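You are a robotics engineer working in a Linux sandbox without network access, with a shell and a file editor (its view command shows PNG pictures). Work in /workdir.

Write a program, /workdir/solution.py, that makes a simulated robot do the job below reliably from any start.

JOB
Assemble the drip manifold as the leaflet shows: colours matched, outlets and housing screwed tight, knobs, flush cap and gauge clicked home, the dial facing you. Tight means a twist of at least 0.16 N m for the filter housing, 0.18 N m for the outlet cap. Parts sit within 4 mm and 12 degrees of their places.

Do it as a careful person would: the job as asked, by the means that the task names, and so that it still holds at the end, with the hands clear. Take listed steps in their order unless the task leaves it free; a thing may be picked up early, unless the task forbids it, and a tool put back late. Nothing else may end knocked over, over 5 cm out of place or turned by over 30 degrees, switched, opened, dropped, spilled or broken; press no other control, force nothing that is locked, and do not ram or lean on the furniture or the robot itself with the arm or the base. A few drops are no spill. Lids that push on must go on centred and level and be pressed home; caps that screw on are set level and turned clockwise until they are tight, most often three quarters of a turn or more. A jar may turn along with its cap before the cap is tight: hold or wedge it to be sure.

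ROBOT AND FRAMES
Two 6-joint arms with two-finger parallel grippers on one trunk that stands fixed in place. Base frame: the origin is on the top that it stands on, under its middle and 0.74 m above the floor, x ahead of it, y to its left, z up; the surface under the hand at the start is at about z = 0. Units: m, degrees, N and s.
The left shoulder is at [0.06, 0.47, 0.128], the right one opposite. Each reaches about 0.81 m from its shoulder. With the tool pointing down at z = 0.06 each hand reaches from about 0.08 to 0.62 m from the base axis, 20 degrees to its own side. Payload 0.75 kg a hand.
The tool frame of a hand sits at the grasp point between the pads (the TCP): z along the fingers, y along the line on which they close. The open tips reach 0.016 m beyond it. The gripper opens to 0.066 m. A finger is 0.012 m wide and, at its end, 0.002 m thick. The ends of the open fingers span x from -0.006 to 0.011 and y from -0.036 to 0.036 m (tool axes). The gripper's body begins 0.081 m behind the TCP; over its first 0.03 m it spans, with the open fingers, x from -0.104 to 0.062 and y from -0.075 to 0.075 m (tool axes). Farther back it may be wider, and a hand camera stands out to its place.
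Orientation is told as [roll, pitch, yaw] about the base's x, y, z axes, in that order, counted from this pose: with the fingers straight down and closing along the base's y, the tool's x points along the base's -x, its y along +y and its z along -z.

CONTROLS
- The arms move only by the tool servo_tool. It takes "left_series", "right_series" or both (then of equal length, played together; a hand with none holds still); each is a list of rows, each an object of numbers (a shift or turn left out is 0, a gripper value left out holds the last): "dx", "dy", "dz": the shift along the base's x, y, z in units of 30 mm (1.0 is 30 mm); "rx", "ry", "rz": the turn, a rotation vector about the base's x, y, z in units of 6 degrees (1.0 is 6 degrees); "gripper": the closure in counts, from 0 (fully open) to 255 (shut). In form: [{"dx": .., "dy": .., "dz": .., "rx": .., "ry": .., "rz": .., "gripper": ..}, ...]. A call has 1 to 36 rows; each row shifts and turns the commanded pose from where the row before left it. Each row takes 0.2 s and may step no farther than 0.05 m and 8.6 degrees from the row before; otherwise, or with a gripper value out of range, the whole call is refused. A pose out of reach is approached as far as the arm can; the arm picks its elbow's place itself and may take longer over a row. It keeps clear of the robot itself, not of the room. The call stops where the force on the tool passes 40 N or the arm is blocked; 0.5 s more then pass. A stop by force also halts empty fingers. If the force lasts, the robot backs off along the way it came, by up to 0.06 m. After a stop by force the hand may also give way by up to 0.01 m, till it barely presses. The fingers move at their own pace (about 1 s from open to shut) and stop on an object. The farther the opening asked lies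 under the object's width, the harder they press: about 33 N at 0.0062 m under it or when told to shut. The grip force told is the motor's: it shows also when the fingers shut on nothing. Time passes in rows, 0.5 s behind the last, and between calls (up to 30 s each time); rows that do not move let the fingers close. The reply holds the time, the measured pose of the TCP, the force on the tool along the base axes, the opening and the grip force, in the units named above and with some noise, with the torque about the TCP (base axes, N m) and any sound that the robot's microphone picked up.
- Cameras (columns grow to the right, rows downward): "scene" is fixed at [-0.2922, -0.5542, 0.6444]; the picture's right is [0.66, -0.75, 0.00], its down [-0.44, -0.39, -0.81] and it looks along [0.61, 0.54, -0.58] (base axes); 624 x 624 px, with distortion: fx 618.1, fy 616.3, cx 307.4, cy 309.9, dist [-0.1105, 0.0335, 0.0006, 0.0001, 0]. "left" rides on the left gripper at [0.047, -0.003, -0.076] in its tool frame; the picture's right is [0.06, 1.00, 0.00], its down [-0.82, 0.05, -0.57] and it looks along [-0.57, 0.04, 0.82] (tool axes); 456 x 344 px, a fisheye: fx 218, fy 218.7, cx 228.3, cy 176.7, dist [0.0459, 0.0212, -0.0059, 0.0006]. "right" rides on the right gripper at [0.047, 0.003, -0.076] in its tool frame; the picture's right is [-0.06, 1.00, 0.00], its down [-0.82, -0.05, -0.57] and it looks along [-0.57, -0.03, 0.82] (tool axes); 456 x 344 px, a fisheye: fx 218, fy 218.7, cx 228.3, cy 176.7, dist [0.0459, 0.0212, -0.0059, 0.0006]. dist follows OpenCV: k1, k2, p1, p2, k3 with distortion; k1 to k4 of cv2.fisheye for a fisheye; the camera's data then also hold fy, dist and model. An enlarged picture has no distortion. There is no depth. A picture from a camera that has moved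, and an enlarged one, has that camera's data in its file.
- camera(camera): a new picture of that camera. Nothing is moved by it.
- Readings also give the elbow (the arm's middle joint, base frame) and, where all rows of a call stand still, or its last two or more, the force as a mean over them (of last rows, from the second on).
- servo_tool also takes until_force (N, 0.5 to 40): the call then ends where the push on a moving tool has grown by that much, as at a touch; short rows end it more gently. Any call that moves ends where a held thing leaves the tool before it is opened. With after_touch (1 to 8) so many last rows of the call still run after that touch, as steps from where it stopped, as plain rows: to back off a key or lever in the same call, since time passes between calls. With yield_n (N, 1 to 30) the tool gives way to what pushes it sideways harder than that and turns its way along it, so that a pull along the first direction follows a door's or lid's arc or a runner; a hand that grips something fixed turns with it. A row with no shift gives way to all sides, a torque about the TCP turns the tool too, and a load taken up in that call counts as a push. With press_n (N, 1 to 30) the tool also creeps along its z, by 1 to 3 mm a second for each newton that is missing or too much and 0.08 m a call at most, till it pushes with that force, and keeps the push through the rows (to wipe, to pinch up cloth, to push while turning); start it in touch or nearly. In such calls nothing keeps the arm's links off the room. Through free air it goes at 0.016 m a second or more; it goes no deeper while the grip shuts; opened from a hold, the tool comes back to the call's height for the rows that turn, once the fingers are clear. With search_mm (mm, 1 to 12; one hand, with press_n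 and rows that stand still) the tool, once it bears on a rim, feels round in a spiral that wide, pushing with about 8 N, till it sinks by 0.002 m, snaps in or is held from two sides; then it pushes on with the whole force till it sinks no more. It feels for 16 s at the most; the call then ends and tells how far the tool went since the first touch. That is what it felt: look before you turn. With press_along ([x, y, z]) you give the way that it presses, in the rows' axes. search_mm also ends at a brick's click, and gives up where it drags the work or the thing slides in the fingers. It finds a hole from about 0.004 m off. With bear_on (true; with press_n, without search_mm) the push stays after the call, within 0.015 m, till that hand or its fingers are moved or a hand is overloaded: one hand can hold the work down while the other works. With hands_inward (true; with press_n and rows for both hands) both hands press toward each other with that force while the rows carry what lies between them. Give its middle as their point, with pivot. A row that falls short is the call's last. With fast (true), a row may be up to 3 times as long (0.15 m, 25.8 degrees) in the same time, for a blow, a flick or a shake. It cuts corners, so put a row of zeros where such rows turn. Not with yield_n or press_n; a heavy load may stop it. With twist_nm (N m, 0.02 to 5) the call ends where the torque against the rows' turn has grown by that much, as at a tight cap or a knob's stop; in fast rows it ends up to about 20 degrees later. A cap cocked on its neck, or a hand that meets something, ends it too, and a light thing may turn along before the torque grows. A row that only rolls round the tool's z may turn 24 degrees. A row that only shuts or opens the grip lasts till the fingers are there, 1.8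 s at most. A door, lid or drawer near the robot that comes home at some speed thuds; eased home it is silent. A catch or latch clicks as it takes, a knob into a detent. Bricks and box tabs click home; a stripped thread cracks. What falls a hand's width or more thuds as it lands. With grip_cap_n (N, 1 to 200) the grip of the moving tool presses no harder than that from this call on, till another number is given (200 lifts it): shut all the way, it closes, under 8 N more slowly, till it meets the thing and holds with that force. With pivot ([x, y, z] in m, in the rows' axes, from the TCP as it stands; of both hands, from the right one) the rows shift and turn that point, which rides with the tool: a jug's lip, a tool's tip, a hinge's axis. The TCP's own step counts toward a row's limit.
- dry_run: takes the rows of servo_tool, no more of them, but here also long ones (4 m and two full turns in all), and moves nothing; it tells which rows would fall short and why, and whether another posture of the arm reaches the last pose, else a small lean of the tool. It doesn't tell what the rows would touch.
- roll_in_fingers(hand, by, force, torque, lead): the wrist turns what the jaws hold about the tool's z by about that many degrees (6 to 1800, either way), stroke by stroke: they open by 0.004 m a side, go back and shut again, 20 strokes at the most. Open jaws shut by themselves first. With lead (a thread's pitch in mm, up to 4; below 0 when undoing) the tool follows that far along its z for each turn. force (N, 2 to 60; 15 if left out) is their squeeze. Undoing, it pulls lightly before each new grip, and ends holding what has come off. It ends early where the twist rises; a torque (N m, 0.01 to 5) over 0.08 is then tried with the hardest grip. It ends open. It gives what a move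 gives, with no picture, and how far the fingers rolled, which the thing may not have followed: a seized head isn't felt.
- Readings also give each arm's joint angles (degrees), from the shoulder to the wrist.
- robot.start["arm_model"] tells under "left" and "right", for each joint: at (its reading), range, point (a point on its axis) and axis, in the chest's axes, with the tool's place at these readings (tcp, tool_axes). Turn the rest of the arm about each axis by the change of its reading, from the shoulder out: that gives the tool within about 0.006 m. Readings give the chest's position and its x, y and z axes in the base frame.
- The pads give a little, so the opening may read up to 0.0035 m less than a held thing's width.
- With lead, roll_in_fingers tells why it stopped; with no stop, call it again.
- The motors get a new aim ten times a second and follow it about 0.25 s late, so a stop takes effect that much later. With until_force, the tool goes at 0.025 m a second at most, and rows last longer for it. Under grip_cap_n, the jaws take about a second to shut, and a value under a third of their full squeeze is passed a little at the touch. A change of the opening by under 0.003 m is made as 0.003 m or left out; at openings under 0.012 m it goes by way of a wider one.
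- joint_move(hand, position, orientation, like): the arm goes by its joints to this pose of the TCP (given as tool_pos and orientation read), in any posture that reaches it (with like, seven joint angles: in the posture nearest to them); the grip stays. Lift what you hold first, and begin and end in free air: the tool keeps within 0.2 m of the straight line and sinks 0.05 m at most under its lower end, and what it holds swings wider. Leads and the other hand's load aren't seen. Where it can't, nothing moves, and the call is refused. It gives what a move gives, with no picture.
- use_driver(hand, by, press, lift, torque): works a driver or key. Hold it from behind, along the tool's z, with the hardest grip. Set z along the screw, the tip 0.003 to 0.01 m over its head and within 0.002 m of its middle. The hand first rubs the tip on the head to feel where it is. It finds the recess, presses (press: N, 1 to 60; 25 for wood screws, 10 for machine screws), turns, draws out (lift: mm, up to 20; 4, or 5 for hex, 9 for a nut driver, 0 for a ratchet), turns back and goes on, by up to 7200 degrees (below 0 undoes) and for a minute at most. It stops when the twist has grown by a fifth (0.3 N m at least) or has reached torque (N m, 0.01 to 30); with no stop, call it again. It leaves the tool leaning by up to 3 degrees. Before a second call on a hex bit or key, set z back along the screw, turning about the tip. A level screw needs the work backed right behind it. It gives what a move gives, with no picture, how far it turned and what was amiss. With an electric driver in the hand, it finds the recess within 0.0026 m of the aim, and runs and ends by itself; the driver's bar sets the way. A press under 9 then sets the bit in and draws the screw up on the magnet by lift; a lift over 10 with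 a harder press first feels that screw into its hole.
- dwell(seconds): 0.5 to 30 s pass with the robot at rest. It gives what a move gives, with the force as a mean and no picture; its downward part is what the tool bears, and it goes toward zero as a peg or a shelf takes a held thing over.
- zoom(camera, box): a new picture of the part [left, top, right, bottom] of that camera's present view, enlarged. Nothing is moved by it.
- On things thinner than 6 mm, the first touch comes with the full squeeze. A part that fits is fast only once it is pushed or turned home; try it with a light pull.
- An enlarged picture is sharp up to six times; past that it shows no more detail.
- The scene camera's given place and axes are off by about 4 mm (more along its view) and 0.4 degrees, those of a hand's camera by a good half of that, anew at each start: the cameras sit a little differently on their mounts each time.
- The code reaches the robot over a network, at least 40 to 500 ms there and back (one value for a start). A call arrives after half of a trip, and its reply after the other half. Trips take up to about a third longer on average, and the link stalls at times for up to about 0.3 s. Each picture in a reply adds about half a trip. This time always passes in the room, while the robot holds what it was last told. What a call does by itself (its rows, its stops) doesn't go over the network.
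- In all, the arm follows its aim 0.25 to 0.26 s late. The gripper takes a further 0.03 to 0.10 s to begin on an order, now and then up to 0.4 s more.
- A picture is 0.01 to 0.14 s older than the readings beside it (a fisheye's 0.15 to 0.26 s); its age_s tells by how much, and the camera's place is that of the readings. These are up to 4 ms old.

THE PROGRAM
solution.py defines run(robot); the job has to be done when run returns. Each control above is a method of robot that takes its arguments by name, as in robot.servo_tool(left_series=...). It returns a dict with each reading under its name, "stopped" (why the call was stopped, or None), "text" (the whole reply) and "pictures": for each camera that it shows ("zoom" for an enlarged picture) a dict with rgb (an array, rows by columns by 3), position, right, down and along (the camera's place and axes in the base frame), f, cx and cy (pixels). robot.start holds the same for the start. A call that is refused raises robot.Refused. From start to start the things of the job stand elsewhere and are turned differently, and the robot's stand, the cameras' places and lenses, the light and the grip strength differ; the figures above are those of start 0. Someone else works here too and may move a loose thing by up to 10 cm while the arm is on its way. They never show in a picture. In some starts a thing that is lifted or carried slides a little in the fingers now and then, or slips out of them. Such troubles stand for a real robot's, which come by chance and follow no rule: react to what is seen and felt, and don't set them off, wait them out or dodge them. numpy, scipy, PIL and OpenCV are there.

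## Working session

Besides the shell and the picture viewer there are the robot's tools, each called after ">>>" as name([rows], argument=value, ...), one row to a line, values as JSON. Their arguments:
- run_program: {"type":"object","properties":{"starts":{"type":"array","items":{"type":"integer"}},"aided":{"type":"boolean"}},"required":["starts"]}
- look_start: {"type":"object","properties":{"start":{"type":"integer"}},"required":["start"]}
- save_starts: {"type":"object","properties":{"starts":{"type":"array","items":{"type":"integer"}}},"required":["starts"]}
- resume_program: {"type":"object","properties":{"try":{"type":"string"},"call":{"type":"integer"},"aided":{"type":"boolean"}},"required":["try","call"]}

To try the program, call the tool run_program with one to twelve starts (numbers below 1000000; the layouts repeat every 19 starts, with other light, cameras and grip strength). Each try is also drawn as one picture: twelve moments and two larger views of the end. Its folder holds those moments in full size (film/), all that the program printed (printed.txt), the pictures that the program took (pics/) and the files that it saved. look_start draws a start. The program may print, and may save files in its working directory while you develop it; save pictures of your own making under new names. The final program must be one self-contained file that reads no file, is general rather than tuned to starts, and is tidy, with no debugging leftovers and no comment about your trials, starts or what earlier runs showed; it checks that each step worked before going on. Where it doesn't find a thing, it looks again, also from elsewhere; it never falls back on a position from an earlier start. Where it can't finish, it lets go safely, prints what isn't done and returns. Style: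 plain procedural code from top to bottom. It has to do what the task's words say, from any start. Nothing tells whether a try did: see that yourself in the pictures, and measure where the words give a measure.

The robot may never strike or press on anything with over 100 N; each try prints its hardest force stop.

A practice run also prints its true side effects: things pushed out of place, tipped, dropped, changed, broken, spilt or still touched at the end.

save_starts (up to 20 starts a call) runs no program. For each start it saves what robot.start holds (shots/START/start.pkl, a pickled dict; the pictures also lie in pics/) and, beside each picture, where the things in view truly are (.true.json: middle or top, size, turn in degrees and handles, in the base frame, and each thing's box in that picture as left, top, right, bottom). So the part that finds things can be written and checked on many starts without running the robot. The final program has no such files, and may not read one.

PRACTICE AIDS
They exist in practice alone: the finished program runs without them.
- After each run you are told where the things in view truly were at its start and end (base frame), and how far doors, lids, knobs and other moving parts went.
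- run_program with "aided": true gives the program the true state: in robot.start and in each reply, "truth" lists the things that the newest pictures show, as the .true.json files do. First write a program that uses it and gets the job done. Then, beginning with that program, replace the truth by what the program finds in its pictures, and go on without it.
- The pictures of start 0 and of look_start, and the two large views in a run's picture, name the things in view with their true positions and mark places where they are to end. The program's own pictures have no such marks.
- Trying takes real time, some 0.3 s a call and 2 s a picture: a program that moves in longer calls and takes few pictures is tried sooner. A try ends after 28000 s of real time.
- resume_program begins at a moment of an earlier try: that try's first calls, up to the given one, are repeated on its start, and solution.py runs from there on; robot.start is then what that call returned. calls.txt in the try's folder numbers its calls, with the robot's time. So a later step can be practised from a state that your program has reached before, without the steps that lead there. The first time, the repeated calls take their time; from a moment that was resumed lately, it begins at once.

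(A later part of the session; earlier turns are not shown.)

```bash
cd /workdir; cat src/s9_handle.py
```

```text
# ---------------------------------------------------------------- taking and setting down

HOVER = 0.06
DOUBTFUL = 0.3


def close_up(job, arm, thing, margin=0.025):
    radius = norm(np.ptp(shape_points(thing.shape), axis=0)) / 2 + margin
    return take_picture(job, arm, middle_of(job, thing), radius)


def holds(job, arm):
    return job.reply[arm.hand + '_opening'] > max(arm.width - 0.009, 0.0005)


def check_in_hand(job, arm, pic):
    """Makes sure that the held thing is still in the fingers, and measures how it sits there."""
    def fitted(shifts, turns):
        doubt = spread(shifts, turns, inv(thing.pose) @ shifted(z=TIP))
        return find_shape(pic, thing.shape, pic['tool'] @ thing.pose, backdrop_for(job, thing), doubt)

    thing = arm.held
    if not holds(job, arm):
        raise Trouble('the %s has left the fingers' % thing.kind)
    fit = fitted((2, 0.7, 2), (0.3, 0.3 if thing.kind in ROUND else 2, 0.3))
    if fit.match < 0.4:
        slid = fitted((6, 1, 6), (1, 8, 1))
        DEV.log('slid?', fit.match, slid.match, slid.count)  #D
        fit = slid if slid.match > 0.6 and slid.count > 25 else fit
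    DEV.case(job, arm, pic, 'hand ' + thing.kind); DEV.keep(pic); DEV.show(pic, 'hand ' + thing.kind)  #D
    if fit.match > 0.3:
        thing.pose = thing.pose @ from_twist(fit.twist)
    DEV.log('in hand', to_twist(thing.pose @ arm.grasp) / np.r_[[MM] * 3, [DEG] * 3], 'match', fit.match, fit.count)  #D


def shut_on(job, arm, thing, frame):
    """Shuts the fingers on a thing that stands at this pose."""
    width = set_grip(job, arm, 0)
    DEV.state(job, arm, 'shut')  #D
    if not max(arm.width - 0.005, 0.0005) < width < arm.width + 0.003:
        raise Trouble('the fingers did not get hold of the %s' % thing.kind)
    pose = inv(tool_pose(job, arm)) @ frame
    thing.pose = shifted(y=-carry(pose, arm.grasp[:3, 3])[1]) @ pose
    thing.arm, thing.base, arm.held = arm, None, thing


def look_closely(job, arm, thing, first):
    """Measures where a thing is, and makes sure that it is what it was taken for: less strictly after failures."""
    pic = close_up(job, arm, thing, 0.05 if thing.base else 0.025)
    DEV.case(job, arm, pic, 'look ' + thing.kind, i=job.things.index(thing))  #D
    if thing.base is job.board:
        return sight_board(job, arm, pic) or sight_board_again(job, arm, take_picture(job, arm))
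    match, lenience = refine(job, pic, thing.base or thing, 3 if first else 2), 0.93 ** job.failures
    sort_pixels(arm, pic)
    value, seen = likeness(pic, thing.shape, pose_of(job, thing))
    DEV.show(pic, 'look ' + thing.kind); DEV.log('look', match, 'likeness', value, seen)  #D
    if first and match < 0.25 * lenience or seen > 0.3 and value < (0.4 if thing.base else 0.72) * lenience:
        raise Trouble('what was taken for the %s does not look like it' % thing.kind)


def grip(job, plan):
    """Grips a thing as planned. Should that fail, the thing is left in doubt, to be looked for again."""
    arm, thing, seated = plan.arm, plan.thing, plan.thing.base is job.board
    thing.pose = thing.pose @ inv(pose_of(job, thing)) @ plan.start
    arm.grasp, arm.width = plan.grasp, plan.width
    DEV.log('TAKE', thing.colour, thing.kind, arm.hand, plan.start[:3, 3], 'cost', plan.cost, 'tilts', tilt_of(plan.start @ plan.grasp) / DEG, plan.tilt / DEG, 'room', plan.room / MM, 't', job.reply['clock'])  #D

    def grasp():
        return above_table(pose_of(job, thing) @ plan.grasp)

    make_way(job, arm)
    travel(job, arm, raised(arm, grasp(), HOVER), plan.opening)
    pic = take_picture(job, arm)
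    if seated:
        sight_board_again(job, arm, pic)
    elif thing.base:
        refine(job, pic, thing.base, 8)
    else:
        thing.trust = DOUBTFUL
        scan(job, arm, pic)
    DEV.case(job, arm, pic, 'hover ' + thing.kind); DEV.show(pic, 'hover ' + thing.kind)  #D
    if thing not in job.things or not is_near(pose_of(job, thing), plan.start, 0.025, 25 * DEG):
        raise Trouble('the %s is not where it was' % thing.kind)
    thing.trust = thing.trust if seated else DOUBTFUL
    for attempt in range(5):
        look_closely(job, arm, thing, attempt == 0)
        miss = difference(grasp(), tool_pose(job, arm))
        DEV.log('miss', miss[:3] / MM, miss[3:] / DEG)  #D
        if norm(miss[:2]) < 0.002 + 0.0005 * attempt and abs(miss[2]) < 0.0025 + 0.0002 * attempt:
            break
        if attempt == 4 or attempt == 0 and room_for(arm, obstacles(job, thing), grasp(), hand_points(plan.opening)) < 0:
            raise Trouble('the hand cannot get at the %s' % thing.kind)
        approach(job, arm, shifted(z=0 if attempt else 0.001) @ grasp(), 0.02 if attempt else 0.03, attempt > 0)
    thing.trust -= 0.3
    shut_on(job, arm, thing, pose_of(job, thing))
    thing.trust = 1.0


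def lift(job, arm):
    follow(job, arm, [raised(arm, tool_pose(job, arm), height) for height in (0.015, 0.03, 0.05)], 0.02)
    check_in_hand(job, arm, close_up(job, arm, arm.held))


def loosen(job, arm, base, pose):
    """Opens the fingers round the held thing, which then rests in a base, or on the table, at this pose."""
    thing = arm.held
    relax(job, arm)
    thing.arm, thing.base, thing.pose, arm.held = None, base, pose, None
    set_grip(job, arm, arm.width + 0.011)


def withdraw(job, arm):
    follow(job, arm, [raised(arm, tool_pose(job, arm), height) for height in (0.015, 0.035, HOVER)], 0.025)


def set_down(job, arm, frame):
    """Lowers the held thing on to the table and lets go of it there."""
    thing = arm.held
    travel(job, arm, raised(arm, frame @ inv(thing.pose), 0.04))
    check_in_hand(job, arm, close_up(job, arm, thing))
    approach(job, arm, shifted(z=0.004) @ within_reach(arm, frame @ inv(thing.pose)), 0.025)
    dip(job, arm, pose_of(job, thing)[2, 3] - frame[2, 3] + 0.004)
    DEV.state(job, arm, 'down', (pose_of(job, thing)[:3, 3] - frame[:3, 3]) / MM)  #D
    loosen(job, arm, None, moved_to(frame, np.r_[pose_of(job, thing)[:2, 3], frame[2, 3]]))
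    thing.trust = 0.8
    withdraw(job, arm)


# ---------------------------------------------------------------- putting a part in

def seat_of(job, place):
    return true_board(job.errors) @ place.frame


def offset_from(job, place):
    """Where the part's lower end is, told from where it belongs."""
    return pose_of(job, place.thing)[:3, 3] - seat_of(job, place)[:3, 3]


def over_seat(job, arm, place, height):
    """The tool's pose that holds its load so high over the seat."""
    return within_reach(arm, shifted(z=height) @ seat_of(job, place) @ inv(arm.held.pose))


def line_up(job, arm, place, height, tolerance):
    """Brings the held thing closely over its place, by what one picture shows of both."""
    for attempt in range(6):
        approach(job, arm, over_seat(job, arm, place, height + (0.0045 if attempt else 0.007)), again=attempt > 0)
        if attempt in (0, 3):
            pic = take_picture(job, arm, carry(seat_of(job, place), (0, 0, height + 0.01)), 0.06)
            sight_board(job, arm, pic)
            DEV.keep(pic)  #D
            check_in_hand(job, arm, pic)
        DEV.log('line up', offset_from(job, place) / MM - (0, 0, height / MM))  #D
        if norm(offset_from(job, place)[:2]) < tolerance * (1 + attempt / 6):
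            return
    if norm(offset_from(job, place)[:2]) > 0.004:
        raise Trouble('the %s cannot be brought over its place' % place.kind)


def scribble(job, arm, size):
    """Rubs the held thing quickly to and fro with the wrist, and sweeps it slowly across that."""
    joints, lead = joint_state(job, arm)
    tool = tool_pose(job, arm)
    ends = np.array([(pose_for(arm, joints + step) @ arm.held.pose)[:3, 3] for step in np.eye(7, 6, -1) * 1e-6])
    slopes = (ends[1:] - ends[0]).T / 1e-6 * (1, 1, 0, 1, 1, 0)
    along = unit(np.cross(tool[:3, 2], UP) if tilt_of(tool) > 20 * DEG else (ends[0] - arm.shoulder) * (1, 1, 0))
    slack = 0.0013 + 1.2 * GIVE @ (along @ slopes) ** 2
    rub = np.r_[0, 0, 0, np.linalg.pinv(slopes[:2, 3:5]) @ along[:2], 0] * (size + slack)
    sweep = np.linalg.pinv(slopes) @ np.cross(along, UP) * (size + 0.0013)
    shares = np.interp(range(33), (0, 8, 24, 32), (0, 1, -1, 0))
    commands, drag = [], 0
    for row, (share, step) in enumerate(zip(shares, np.diff(shares, prepend=0))):
        drag = np.clip(drag + 6 * step * sweep[1], PLAY[0, 1] - PLAY[1, 1], 0) * (row < 32)
        commands.append(joints + lead + rub * np.sin(row * np.pi / 2) + sweep * share + SHOULDER * drag)
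    servo(job, arm, rows_through(arm, commands) + STILL)


def sink(job, arm, place, firmly=False):
    """Lowers the held thing till it is in. If it catches on a rim, feels for the way, lightly at first."""
    height = aim = offset_from(job, place)[2]
    sizes = [0.001, 0.002, 0.0035]
    while height > place.inside and not has_clicked(job):
        if height - aim < 0.003:
            step = min(max(height - place.mouth + 0.003, 0.004), 0.008) if height > place.mouth - 0.007 else 0.006
            dip(job, arm, step)
            aim = min(aim, height + 0.003) - step
            DEV.state(job, arm, 'dip', offset_from(job, place) / MM, 'aim', aim / MM)  #D
        elif sizes:
            scribble(job, arm, sizes.pop(0))
            DEV.state(job, arm, 'scribbled', offset_from(job, place) / MM)  #D
        elif firmly:
            servo(job, arm, STILL * 3, press_n=8, press_along=DOWN, search_mm=4)
            DEV.state(job, arm, 'searched', offset_from(job, place) / MM)  #D
            aim, firmly = offset_from(job, place)[2], False
        else:
            return False
        height = offset_from(job, place)[2]
    if height - aim < 0.003 and not place.click:
        dip(job, arm, 0.005)
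    DEV.state(job, arm, 'sunk', offset_from(job, place) / MM)  #D
    return True


def put_in(job, arm, place):
    """Carries the held thing to its place and lowers it in."""
    travel(job, arm, raised(arm, over_seat(job, arm, place, place.entry), 0.03))
    job.heard, place.turned = '', 0.0
    DEV.checkpoint(job, 'over ' + place.kind)  #D
    for attempt in range(3):
        sight_board_again(job, arm, take_picture(job, arm))
        if place.entry > place.mouth:
            line_up(job, arm, place, place.entry, 0.0025)
        line_up(job, arm, place, place.mouth, 0.001)
        sunk = sink(job, arm, place, attempt > 0)
        allow_for_sliding(job)
        if sunk:
            return
        relax(job, arm)
        follow(job, arm, [over_seat(job, arm, place, place.entry + 0.015)], 0.02)
    raise Trouble('the %s would not go in' % place.kind)


# ---------------------------------------------------------------- making it fast

PITCH, THREAD = 0.002, 0.0062
TIGHT = 0.3           # N m, which leaves room for the error of the reading


def has_clicked(job):
    return 'snap' in job.heard or 'click' in job.heard


def press(job, arm, forces):
    """Presses straight down, ever harder, till something clicks. Tells whether it did."""
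    for force in forces:
        if not has_clicked(job):
            servo(job, arm, STILL * 12, press_n=force, press_along=DOWN)
            DEV.state(job, arm, 'pressed', force, job.heard)  #D
    return has_clicked(job)


def press_on_top(job, arm, place):
    """Presses a part home with the shut fingertips. Tells whether it clicked."""
    top = shape_points(place.thing.shape)[:, 2].max()
    over = moved_to(tool_pose(job, arm), carry(pose_of(job, place.thing), (0, 0, top + 0.006))) @ shifted(z=-TIP)
    set_grip(job, arm, 0.004)
    for attempt in range(2):
        approach(job, arm, over, again=attempt > 0)
    dip(job, arm, 0.008)
    clicked = press(job, arm, (20, 26, 30))
    relax(job, arm)
    withdraw(job, arm)
    set_grip(job, arm, 0.066)
    return clicked


def go_round(job, arm, place, angle, pitch=0.0, push=0.0, pace=8.3, **options):
    """Turns the hand clockwise about the seat's axis, following a thread. Tells how far it got."""
    tool, seat = tool_pose(job, arm), seat_of(job, place)
    path = [shifted(z=-pitch * by / (2 * np.pi)) @ turned_about(seat, by) @ tool
            for by in np.linspace(0, angle, 2 + int(abs(angle) / (pace * DEG)))[1:]]
    commands = commands_for(job, arm, [joints_at(job, arm, pose) for pose in path])
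    commands[1:] = [command + SHOULDER * push for command in commands[1:]]
    servo(job, arm, rows_through(arm, commands, turn=8.55) + STILL * 2, **options)
    short = -difference(path[-1], tool_pose(job, arm))[5] * np.sign(angle)
    return angle - np.sign(angle) * ((short + 20 * DEG) % (2 * np.pi) - 20 * DEG)


def regrip(job, arm, place, by, height):
    """Lets go of a part in its place, goes round it and grips it again."""
    thing = arm.held
    loosen(job, arm, job.board, place.frame @ shifted(z=height))
    go_round(job, arm, place, by)
    sight_board_again(job, arm, take_picture(job, arm))
    spin = heading((inv(seat_of(job, place)) @ tool_pose(job, arm) @ inv(arm.grasp))[:, 0])
    frame = seat_of(job, place) @ shifted(z=height) @ turned(z=spin)
    for attempt in range(3):
        miss = difference(frame @ arm.grasp, tool_pose(job, arm))
        DEV.log('regrip', miss[:3] / MM, miss[3:] / DEG)  #D
        if norm(miss[:2]) < 0.0025 and abs(miss[2]) < 0.004 and norm(miss[3:]) < 2.5 * DEG:
            break
        approach(job, arm, frame @ arm.grasp, 0.012, attempt > 0)
    shut_on(job, arm, thing, frame)


def turn_in_place(job, arm, place):
    """Turns a part that sits loosely in its place till it faces the right way, and grips it afresh."""
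    for _ in range(3):
        angle = difference(pose_of(job, place.thing), seat_of(job, place))[5]
        DEV.state(job, arm, 'to turn', angle / DEG)  #D
        if abs(angle) < 4 * DEG:
            return
        go_round(job, arm, place, angle, pace=4)
        allow_for_sliding(job)
        regrip(job, arm, place, 0, offset_from(job, place)[2])
    raise Trouble('the %s would not turn' % place.kind)


def screw(job, arm, place):
    """Turns the held part clockwise, stroke by stroke, till it is tight. Tells whether it got tight."""
    hand = hand_points(min(arm.width + 0.011, 0.066))
    back, forth = free_turn(arm, obstacles(job, place.thing), seat_of(job, place), arm.grasp, hand)
    at = 0
    DEV.log('strokes', back / DEG, forth / DEG)  #D
    for _ in range(int(2200 * DEG / max(forth - back, 45 * DEG)) + 1):
        by = go_round(job, arm, place, forth - at, PITCH, 0.3 * DEG, twist_nm=0.25)
        at, place.turned = at + by, place.turned + by
        DEV.state(job, arm, 'stroke', by / DEG, 'total', place.turned / DEG, offset_from(job, place) / MM, (job.reply['stopped'] or '')[:60])  #D
        if job.reply['stopped'] and place.turned < 1.5 * 360 * DEG:      # too early to be tight, so it is cocked
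            by = go_round(job, arm, place, back - at, PITCH)
            at, place.turned = at + by, place.turned + by
            continue
        if job.reply['stopped']:
            at += go_round(job, arm, place, 12 * DEG, pace=2)
            DEV.state(job, arm, 'tightened')  #D
            if job.reply[arm.hand + '_wrist_torque'][2] > TIGHT:
                return True
        regrip(job, arm, place, back - at, max(THREAD - place.turned * PITCH / (2 * np.pi), 0))
        at = back
    return False


def height_seen(job, arm, place):
    """Looks at a part that was put in its place. Tells how high over its seat it is, if it is there at all."""
    thing, pic = place.thing, close_up(job, arm, place.thing, 0.035)
    sight_board(job, arm, pic)
    DEV.case(job, arm, pic, 'check ' + thing.kind, i=job.things.index(thing)); DEV.keep(pic)  #D
    doubt = spread((0.4, 0.4, 3), (0.7, 0.7, 0.01) if thing.kind in ROUND else (0.7, 3, 4))
    fit = max((fit_shape(pic, thing.shape, shifted(z=height) @ seat_of(job, place), backdrop_for(job, thing), doubt,
                         (16, 12, 8, 6, 4, 3)) for height in (0, 0.005, 0.01)), key=lambda fit: fit.match)
    DEV.keep(pic); DEV.show(pic, 'check ' + thing.kind); DEV.log('check', fit.match, fit.count, to_twist(inv(seat_of(job, place)) @ fit.pose) / np.r_[[MM] * 3, [DEG] * 3])  #D
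    return fit.pose[2, 3] - seat_of(job, place)[2, 3] if fit.match > 0.25 else np.inf


def finish(job, arm, place):
    """Clicks or screws home the part that the hand holds in its place, lets go of it and checks it."""
    rests = not (place.twist or place.click)
    fast = rests or (screw(job, arm, place) if place.twist else press(job, arm, (20, 26, 30)))
    allow_for_sliding(job)
    loosen(job, arm, job.board, place.frame)
    height = height_seen(job, arm, place)
    if rests and place.kind in ROUND and height > 0.002:      # a light part may cling to a finger
        dip(job, arm, 0.003)
        set_grip(job, arm, arm.width + 0.03)
        height = height_seen(job, arm, place)
    withdraw(job, arm)
    if rests:
        fast = height < (0.004 if place.kind in ROUND else 0.009) and height_seen(job, arm, place) < 0.012
    elif place.click and not fast and place.kind in ROUND and height < np.inf:
        fast = press_on_top(job, arm, place)
    place.done = fast
    if not fast:
        place.thing.pose = place.frame @ shifted(z=np.clip(height, 0, place.mouth) if height < np.inf else 0)
        raise Trouble('the %s is not home' % place.kind)
```

```bash
cd /workdir; cat src/sa_survey.py src/sb_run.py
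```

```text
# ---------------------------------------------------------------- getting to know the table

# Views for the left hand, mirrored for the right: x, y, z (m), yaw and lean (degrees).
BOARD_VIEWS = [(0.33, 0.03, 0.22, 0, 0), (0.38, 0.12, 0.19, -90, 0), (0.32, 0.1, 0.18, -45, 25), (0.36, 0.1, 0.19, 50, 0)]
SPARE_VIEWS = [(0.38, 0.08, 0.2, 0, 0), (0.28, 0.05, 0.22, -20, 10), (0.36, 0.2, 0.22, -30, 0)]
TABLE_VIEWS = [(0.44, 0.38, 0.2, 0, -10), (0.38, 0.5, 0.2, -30, -25), (0.32, 0.5, 0.2, -30, -15),
               (0.32, 0.44, 0.2, 0, -25), (0.26, 0.36, 0.2, -30, -25), (0.2, 0.28, 0.2, 30, -25),
               (0.15, 0.28, 0.2, 0, -15), (0.2, 0.2, 0.2, 30, -25), (0.15, 0.06, 0.2, 0, -25)]


def view_pose(arm, x, y, z, yaw, lean):
    return within_reach(arm, pointing((x, y * arm.side, z), yaw * arm.side * DEG, lean * DEG))


def view_from(job, arm, *view):
    make_way(job, arm)
    travel(job, arm, view_pose(arm, *view), 0.066)
    pic = take_picture(job, arm)
    DEV.case(job, arm, pic, 'view')  #D
    return pic


def find_labels(job, arm, pic):
    """Finds the manifold roughly, by its row of four coloured labels, and reads their colours."""
    masks = np.dstack([vivid(arm, pic), sort_pixels(arm, pic) == SORTS.index('board')]).astype(np.float32)
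    cell, best = 0.004, (0, None, None)
    grid = np.moveaxis(np.mgrid[0.15:0.6:cell, -0.5:0.45:cell, BOARD_TOP * MM:1:1], 0, -1)[:, :, 0]
    for yaw in np.arange(-24, 25, 2) * DEG:
        u, v = np.moveaxis(pixels_of(pic, carry(turned(z=yaw), grid)).astype(np.float32), -1, 0)
        shares = np.array([cv2.blur(cv2.remap(mask, u, v, cv2.INTER_NEAREST), (13, 5)) for mask in masks.transpose(2, 0, 1)])
        labels = np.array([np.roll(shares[:-1], round(-y * MM / cell), 2) for y in LINES])
        beside = sum(np.roll(shares[-1], round(-y * MM / cell), 1) for y in (PORT_Y, FILTER_Y))
        score = np.sqrt(labels.max(0).clip(0)).sum(0) + np.sqrt(labels.max(1).clip(0)).sum(0) + beside
        row, column = np.unravel_index(score.argmax(), score.shape)
        if score[row, column] > best[0]:
            origin = carry(turned(z=yaw), grid[row, column] - (LABEL_X * MM, 0, 0))
            best = score[row, column], np.r_[origin[:2], yaw], labels[:, :, row, column]
    _, pose, shares = best
    DEV.log('labels', pose, shares.max(1), shares.argmax(1))  #D
    if pose is None or shares.max(1).min() < 0.15 or len(set(shares.argmax(1))) < len(LINES):
        return False
    job.labels = [list(COLOURS)[number] for number in shares.argmax(1)]
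    job.board.shape = manifold_shape(job.labels)
    job.errors[:3] = pose
    job.doubt[:3], job.doubt[:, :3] = 0, 0
    job.doubt[:3, :3] = np.diag([0.02, 0.02, 4 * DEG]) ** 2
    return True


def find_leaflet(job, views):
    """The leaflet behind the manifold: the leaning sheet that best covers the white pixels and none of the table's."""
    eyes, along, white = [], [], []
    for arm, pic in views:
        pixels = np.indices(pic['hidden'].shape)[::-1, ::5, ::5].reshape(2, -1).T
        sorts, spots = sort_pixels(arm, pic)[pixels[:, 1], pixels[:, 0]], at_height(pic, pixels, 0)
        telling = (sorts == SORTS.index('white')) & (abs(spots[:, 1]) < 0.5) & (spots[:, 0] < 0.8)
        telling = (telling | (sorts == SORTS.index('table'))) & (spots[:, 0] > job.errors[0] + 0.075)
        along.append(spots[telling] - pic['pose'][:3, 3])
        eyes.append(np.tile(pic['pose'][:3, 3], (telling.sum(), 1)))
        white.append(sorts[telling] == SORTS.index('white'))
    eyes, along, white = np.vstack(eyes), np.vstack(along), np.concatenate(white)

    def sheet(values):
        x, y, yaw, tilt = values * (0.01, 0.01, DEG, 3 * DEG)
        return true_board(job.errors) @ shifted(0.12 + x, y - 0.05) @ turned(z=yaw) @ turned(y=30 * DEG + tilt)

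    def misfit(values):
        back = inv(sheet(values))
        eye, ray = carry(back, eyes), along @ back[:3, :3].T
        hit = eye - ray * (eye[:, :1] / np.maximum(ray[:, :1], 1e-6))
        inside = np.minimum(0.213 - abs(hit[:, 1]), 0.15 - abs(hit[:, 2] - 0.15))
        return np.tanh(inside / 0.003) @ np.where(white, -1, 1) + values @ values

    pose = sheet(minimize(misfit, np.zeros(4), method='Powell', options={'xtol': 0.02}).x)
    DEV.log('leaflet', pose[:3, 3], np.arccos(pose[2, 2]) / DEG)  #D
    prop = placed([box(WHITE, 50, 250, -220, 220, 0, 60)], shifted(*pose[:3, 3]) @ turned(z=heading(pose[:, 0])))
    return placed([box(WHITE, -3, 5, -220, 220, 0, 300)], pose) + prop


def find_rack(job, views):
    """The markers' rack: the long wooden block that best agrees with all pictures. Its x points away from the robot."""
    pics = [bare_table(job, arm, pic) for arm, pic in views]
    racks = [guess for pic in pics for guess in candidates_in(job, pic, ['wood']) if guess.kind == 'rack']
    if not racks:
        return None
    rack = max(racks, key=lambda guess: sum(np.prod(likeness(pic, guess.shape, guess.pose)) for pic in pics))
    pics = [pic for pic in pics if likeness(pic, rack.shape, rack.pose)[1] > 0.3]
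    rack.trust = 1 + climb(job, pics, rack, (3, 2, 1, 0.5, 0.25)) / max(len(pics), 1)
    rack.pose = rack.pose @ turned(z=np.pi * (rack.pose[0, 0] < 0))
    return rack


def markers_in(job, arm, pic, rack):
    """The markers that a picture shows in the rack's slots."""
    pixels = np.argwhere(~pic['hidden'][::2, ::2])[:, ::-1] * 2
    flags = [placed(part_shape('marker', 'red'), inv(pic['pose']) @ rack.pose @ slot)[1] for slot in RACK_SLOTS]
    which, hues = cast(flags, rays(pic, pixels), np.zeros(3))[2], vivid(arm, pic)[pixels[:, 1], pixels[:, 0]]
    hues &= (sort_pixels(arm, pic)[pixels[:, 1], pixels[:, 0]] != SORTS.index('wood'))[:, None]
    shares = np.array([hues[which == slot].sum(0) / max((which == slot).sum(), 100) for slot in range(len(flags))])
    DEV.log('markers', shares.max(0), shares.argmax(0))  #D
    return [new_thing('marker', colour, RACK_SLOTS[share.argmax()], rack)
            for colour, share in zip(COLOURS, shares.T) if share.max() > 0.3]


def find_markers(job, views):
    """Finds the rack, then looks at the markers' faces for their colours and exact places. Tells if all are there."""
    job.things = [thing for thing in job.things if thing.kind != 'rack' and thing.base in (None, job.board)]
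    others, rack = list(job.things), find_rack(job, views)
    if not rack:
        return False
    job.rack_spot, arm = rack.pose[:3, 3], min(job.arms, key=lambda arm: norm(arm.shoulder - rack.pose[:3, 3]))
    for back, height in ((0.06, 0.2), (0.1, 0.19), (0.02, 0.22)):
        make_way(job, arm)
        travel(job, arm, within_reach(arm, rack.pose @ pointing((-back, 0, height), 0, 10 * DEG)), 0.066)
        pic = take_picture(job, arm, carry(rack.pose, (0, 0, 0.06)), 0.11)
        job.things = others + [rack] + markers_in(job, arm, pic, rack)
        match = refine(job, pic, rack, 5)
        DEV.log('rack', rack.pose[:3, 3] / MM, heading(rack.pose[:, 0]) / DEG, 'match', match)  #D
        DEV.show(pic, 'markers'); DEV.case(job, arm, pic, 'markers')  #D
        if match > 0.3 and {thing.colour for thing in job.things if thing.kind == 'marker'} == set(COLOURS):
            return True
    return False


def survey(job, aside):
    """Calibrates both arms on the manifold and finds everything that is on the table."""
    views, job.things = [], []
    for arm in job.arms:
        sightings = 0
        for view in np.add(BOARD_VIEWS + SPARE_VIEWS, (aside, aside, 0, 0, 0)):
            views.append((arm, view_from(job, arm, *view)))
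            if job.labels or find_labels(job, *views[-1]):
                sightings += sight_board(job, *views[-1], 45)
            if sightings == len(BOARD_VIEWS):
                break
        if sightings < 2:
            job.labels = None
            raise Trouble('the manifold was not found')
        views += [(arm, view_from(job, arm, *view)) for view in np.add(TABLE_VIEWS, (0, aside, 0, 0, 0))]
    for arm, pic in views:
        place_picture(job, arm, pic)
    job.fixtures = own_parts(job) + find_leaflet(job, views)
    if not find_markers(job, views):
        raise Trouble('the rack with the markers was not found')
    for arm, pic in views:
        scan(job, arm, pic)
    DEV.things(job)  #D


def get_to_know(job):
    """Surveys the table, from other viewpoints if need be."""
    for aside in (0, 0.03, -0.03):
        try:
            return survey(job, aside)
        except Trouble as trouble:
            print('%s; looking again' % trouble)
            DEV.log('TROUBLE', trouble)  #D
    raise Trouble('the things of the job were not found')


def own_parts(job):
    """The robot's post and the feet of its arms."""
    post = [rod(GREY, 54, 0, 50), rod(BLACK, 44, 50, 125)]
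    post += placed([rod(BLACK, 26, 0, 400)], shifted(z=0.1) @ turned(y=-20 * DEG))
    return post + [solid for arm in job.arms
                   for solid in placed([rod(BLACK, 110, 0, 25), rod(BLACK, 100, 25, 175)], shifted(*arm.shoulder[:2]))]


def new_job(robot):
    robot = Rec(robot)  #D
    return Record(robot=robot, reply=robot.start, heard='', arms=[new_arm(robot.start, hand) for hand in HANDS],
                  errors=np.zeros(45), doubt=np.diag(np.r_[1, 1, 1, ARM_DOUBT, ARM_DOUBT] ** 2), labels=None,
                  board=Record(shape=[], base=None), lost=False, things=[], fixtures=[], places=[], aim=None,
                  failures=0, last_seen=np.zeros(3), rack_spot=np.zeros(3))


# ---------------------------------------------------------------- the job

# Heights (mm) of each part's lower end: at home, surely inside, at the rim, and clear of everything.
HEIGHTS = {'knob': (47, 52, 56, 56), 'insert': (62.5, 68, 78, 78), 'cap': (68, 76, 86.7, 86.7),
           'screen': (58, 65, 74.2, 74.2), 'housing': (62.4, 71.5, 74.2, 116), 'flush cap': (121.5, 126, 131.4, 131.4),
           'gauge': (58.5, 65, 72.2, 72.2), 'marker': (17.5, 28, 42.3, 42.3)}


def new_place(kind, colour, x, y):
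    """A place, with the side on which the hand's camera sees most of the manifold and how much that counts."""
    seat, inside, mouth, entry = np.array(HEIGHTS[kind]) * MM
    frame = shifted(x * MM, y * MM, seat)
    frames, camera, view = ([frame @ spin for spin in SPINS], (-1, 0, 0), 0.6) if kind in ROUND else ([frame], (0, -1, 0), 2)
    return Record(kind=kind, colour=colour, frame=frame, frames=frames, camera=camera, view=view,
                  inside=inside - seat, mouth=mouth - seat, entry=entry - seat, turned=0.0,
                  click=kind in ('knob', 'flush cap', 'gauge'), twist=kind in ('cap', 'housing'), thing=None, done=False)


def leaflet_steps(job):
    """The places on the manifold, in the leaflet's order."""
    lines = list(zip(job.labels, LINES))
    return ([new_place('knob', None, VALVE_X, y) for _, y in lines]
            + [new_place('insert', colour, 0, y) for colour, y in lines]
            + [new_place('cap', None, 0, y) for _, y in lines]
            + [new_place(kind, None, 0, FILTER_Y) for kind in ('screen', 'housing', 'flush cap')]
            + [new_place('gauge', None, 0, PORT_Y)]
            + [new_place('marker', colour, RAIL_X, y) for colour, y in lines])


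def serving_arms(job, place):
    """The arms that reach a place well, the nearer one first."""
    def distance(arm):
        return norm((seat_of(job, place)[:3, 3] - arm.shoulder)[:2])

    near, far = sorted(job.arms, key=distance)
    limit = 0.56 if place.twist else 0.61 if place.kind in ROUND else 0.8
    return [near, far] if distance(far) < limit else [near]


def bringing_arms(job, place):
    """The gauge lies on its dial, so it goes in sideways, with its back to the arm. It must then be free to turn."""
    def turnable(arm):
        gauge = new_thing('gauge', None, place.frames[0] @ turned(z=arm.side * 90 * DEG), job.board)
        plan = plan_move(job, arms, gauge, [true_board(job.errors) @ place.frames[0]], place)
        return plan and plan.cost < 28

    arms = serving_arms(job, place)
    return place.kind == 'gauge' and list(filter(turnable, arms)) or arms


def plan_mounting(job, thing, place):
    """A move to the place. A gauge that stands in it sideways may have to be turned in steps."""
    frames = [true_board(job.errors) @ frame for frame in place.frames]
    if thing.kind == 'gauge' and not is_upright(thing.pose):
        frames = [frames[0] @ turned(z=yaw * DEG) for yaw in (90, 80, -90, -80)]
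        return plan_move(job, bringing_arms(job, place), thing, frames, place)
    for rest in (0, 0.3, 0.6) if thing.kind == 'gauge' else (0,):
        ends = [frame @ turned(z=rest * heading(thing.pose[:, 0])) for frame in frames]
        plan = plan_move(job, serving_arms(job, place), thing, ends, place)
        if plan:
            return plan
    return None


def mount(job, plan, place):
    arm, thing, seated = plan.arm, plan.thing, plan.thing.base is job.board
    grip(job, plan)
    place.frame, place.thing = inv(true_board(job.errors)) @ plan.end, thing
    if seated:
        turn_in_place(job, arm, place)
        sink(job, arm, place)
    else:
        lift(job, arm)
        put_in(job, arm, place)
    if thing.kind not in ROUND and abs(heading(place.frame[:, 0])) > 4 * DEG:
        loosen(job, arm, job.board, place.frame @ shifted(z=offset_from(job, place)[2]))
        height_seen(job, arm, place)  #D
        withdraw(job, arm)
    else:
        finish(job, arm, place)


def prepare(job, thing, place):
    """Sets a thing down anew: upright if it can be, and where the arm that mounts it can take it."""
    pose, arms, plan = pose_of(job, thing), bringing_arms(job, place), None
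    arm = arms[0] if thing.kind in ROUND else min(arms, key=lambda arm: norm(arm.shoulder - pose[:3, 3]))
    if thing.kind in ROUND and pose[2, 2] > -0.7:
        plan = plan_setting_down(job, thing, arm, 0)
    if not plan and not is_upright(pose):
        plan = plan_setting_down(job, thing, arm, max(KINDS[thing.kind][1][:2], key=abs))
    if not plan:
        thing.trust -= 0.3
        raise Trouble('there is no way to take the %s' % thing.kind)
    grip(job, plan)
    lift(job, plan.arm)
    set_down(job, plan.arm, plan.end)
    thing.moves += 1


def suitable(job, place):
    return [thing for thing in job.things if (thing.kind, thing.colour) == (place.kind, place.colour)
            and thing.base is not job.board and thing.trust > 0.45]


def views_near(job, spot):
    """All viewpoints, a little aside after each failure, in the order of how well they show a spot."""
    def distance(option):
        arm, view = option
        return norm(spot - at_height(dict(arm.lens, pose=view_pose(arm, *view) @ arm.mount), (arm.lens['cx'], 90), 0))

    aside = np.r_[np.sin(2.4 * job.failures), np.cos(2.4 * job.failures), 0, 0, 0] * 0.025
    return sorted(product(job.arms, np.add(TABLE_VIEWS + BOARD_VIEWS + SPARE_VIEWS, aside)), key=distance)


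def look_for(job, place):
    """Looks the table over, first near where the last thing went missing, till a part for the place turns up."""
    if place.kind == 'marker':
        find_markers(job, [(arm, view_from(job, arm, *view)) for arm, view in views_near(job, job.rack_spot)[:6]])
    for arm, view in views_near(job, job.last_seen):
        if any(thing.trust > 0.7 for thing in suitable(job, place)):
            return
        pic = view_from(job, arm, *view)
        sight_board(job, arm, pic)
        scan(job, arm, pic)
        DEV.things(job)  #D
    for thing in job.things:      # it may have been mistaken for another thing, so the next look judges all anew
        if is_loose(thing) and thing.kind != 'rack':
            thing.trust = min(thing.trust, 0.69)


def advance(job, place):
    """Makes the next move towards having the right part home in a place."""
    thing, arm = place.thing, serving_arms(job, place)[0]
    if thing in job.things and thing.base is job.board and thing.trust < 0.45:
        job.things.remove(thing)
    if thing not in job.things or thing.base is not job.board:
        if not any(thing.trust > 0.65 for thing in suitable(job, place)):
            look_for(job, place)
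        if not suitable(job, place):
            raise Trouble('no %s is to be seen' % place.kind)
        thing = min(suitable(job, place),
                    key=lambda thing: norm(middle_of(job, thing) - arm.shoulder) + 3 * max(0.8 - thing.trust, 0))
    job.last_seen = middle_of(job, thing)
    plan = plan_mounting(job, thing, place) if is_upright(thing.pose) or thing.kind not in ROUND else None
    if plan and (thing.base or thing.moves > 1 or (plan.tilt < 32 * DEG if thing.kind in ROUND else plan.cost < 30)):
        mount(job, plan, place)
    else:
        prepare(job, thing, place)


def put_aside(job, arm):
    """Sets the held thing down on a free spot, in the first way of resting that its grasp allows."""
    thing, hand = arm.held, hand_points(min(arm.width + 0.011, 0.066))
    tilts = sorted(KINDS[thing.kind][1], key=lambda tilt: abs(np.cos(tilt * DEG) - pose_of(job, thing)[2, 2]))
    for tilt, spot in product(tilts + [0], free_spots(job, thing, arm)[:60:5]):
        rest = resting(thing.shape, turned(y=tilt * DEG))
        frame = best_frame(arm, obstacles(job), [spot @ spin @ rest for spin in SPINS], arm.grasp, hand)[1]
        if frame is not None:
            return set_down(job, arm, frame)
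    raise Trouble('there is no room for the %s' % thing.kind)


def recover(job):
    """Empties the hands and takes them up. What has left the fingers is forgotten, to be looked for."""
    for arm in job.arms:
        thing = arm.held
        place = next((place for place in job.places if place.thing is thing and not place.done), None)
        if thing and not holds(job, arm):
            job.things.remove(thing)
            job.last_seen, thing.arm, arm.held = tool_pose(job, arm)[:3, 3], None, None
        elif thing and place and norm(offset_from(job, place)) < place.inside:
            loosen(job, arm, job.board, place.frame @ shifted(z=max(offset_from(job, place)[2], 0)))
        elif thing:
            relax(job, arm)
            withdraw(job, arm)
            put_aside(job, arm)
        if tool_pose(job, arm)[2, 3] < OVERHEAD + 0.02:
            set_grip(job, arm, max(job.reply[arm.hand + '_opening'], arm.width + 0.011))
            withdraw(job, arm)
    for view in BOARD_VIEWS + SPARE_VIEWS:
        if job.lost:
            pic = view_from(job, job.arms[0], *view)
            job.lost = not (sight_board(job, job.arms[0], pic, 45)
                            or find_labels(job, job.arms[0], pic) and sight_board(job, job.arms[0], pic, 45))


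def fill(job, place):
    """Gets the right part home in a place. A pose at which a step has failed is avoided from then on."""
    troubled, job.failures = False, 0
    for _ in range(16):
        try:
            if troubled:
                recover(job)
            troubled, job.aim = False, None
            advance(job, place)
        except Trouble as trouble:
            print('%s; trying again' % trouble)
            troubled, job.failures = True, job.failures + 1
            if job.aim:
                job.aim[0].failed.append(job.aim[1])
            DEV.log('TROUBLE', trouble); DEV.checkpoint(job, 'trouble')  #D
        if place.done:
            return
    raise Trouble('the %s could not be fitted' % place.kind)


def stand_back(job):
    """Lets go of whatever is held and takes both hands clear."""
    for _ in range(3):
        try:
            recover(job)
            for arm in job.arms:
                travel(job, arm, rest_pose(arm), 0.066)
            return
        except Trouble as trouble:
            print(trouble)


def run(robot):
    job = new_job(robot)
    try:
        get_to_know(job)
        job.places = leaflet_steps(job)
        for place in job.places:
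            DEV.checkpoint(job, 'STEP %d %s' % ([other is place for other in job.places].index(True), place.kind))  #D
            fill(job, place)
    except Trouble as trouble:
        print('Giving up: %s.' % trouble)
    stand_back(job)
    undone = [' '.join(filter(None, (place.colour, place.kind))) for place in job.places if not place.done]
    if undone or not job.places:
        print('Not done: %s.' % (', '.join(undone) or 'the whole assembly'))
    else:
        print('The manifold is assembled.')
```

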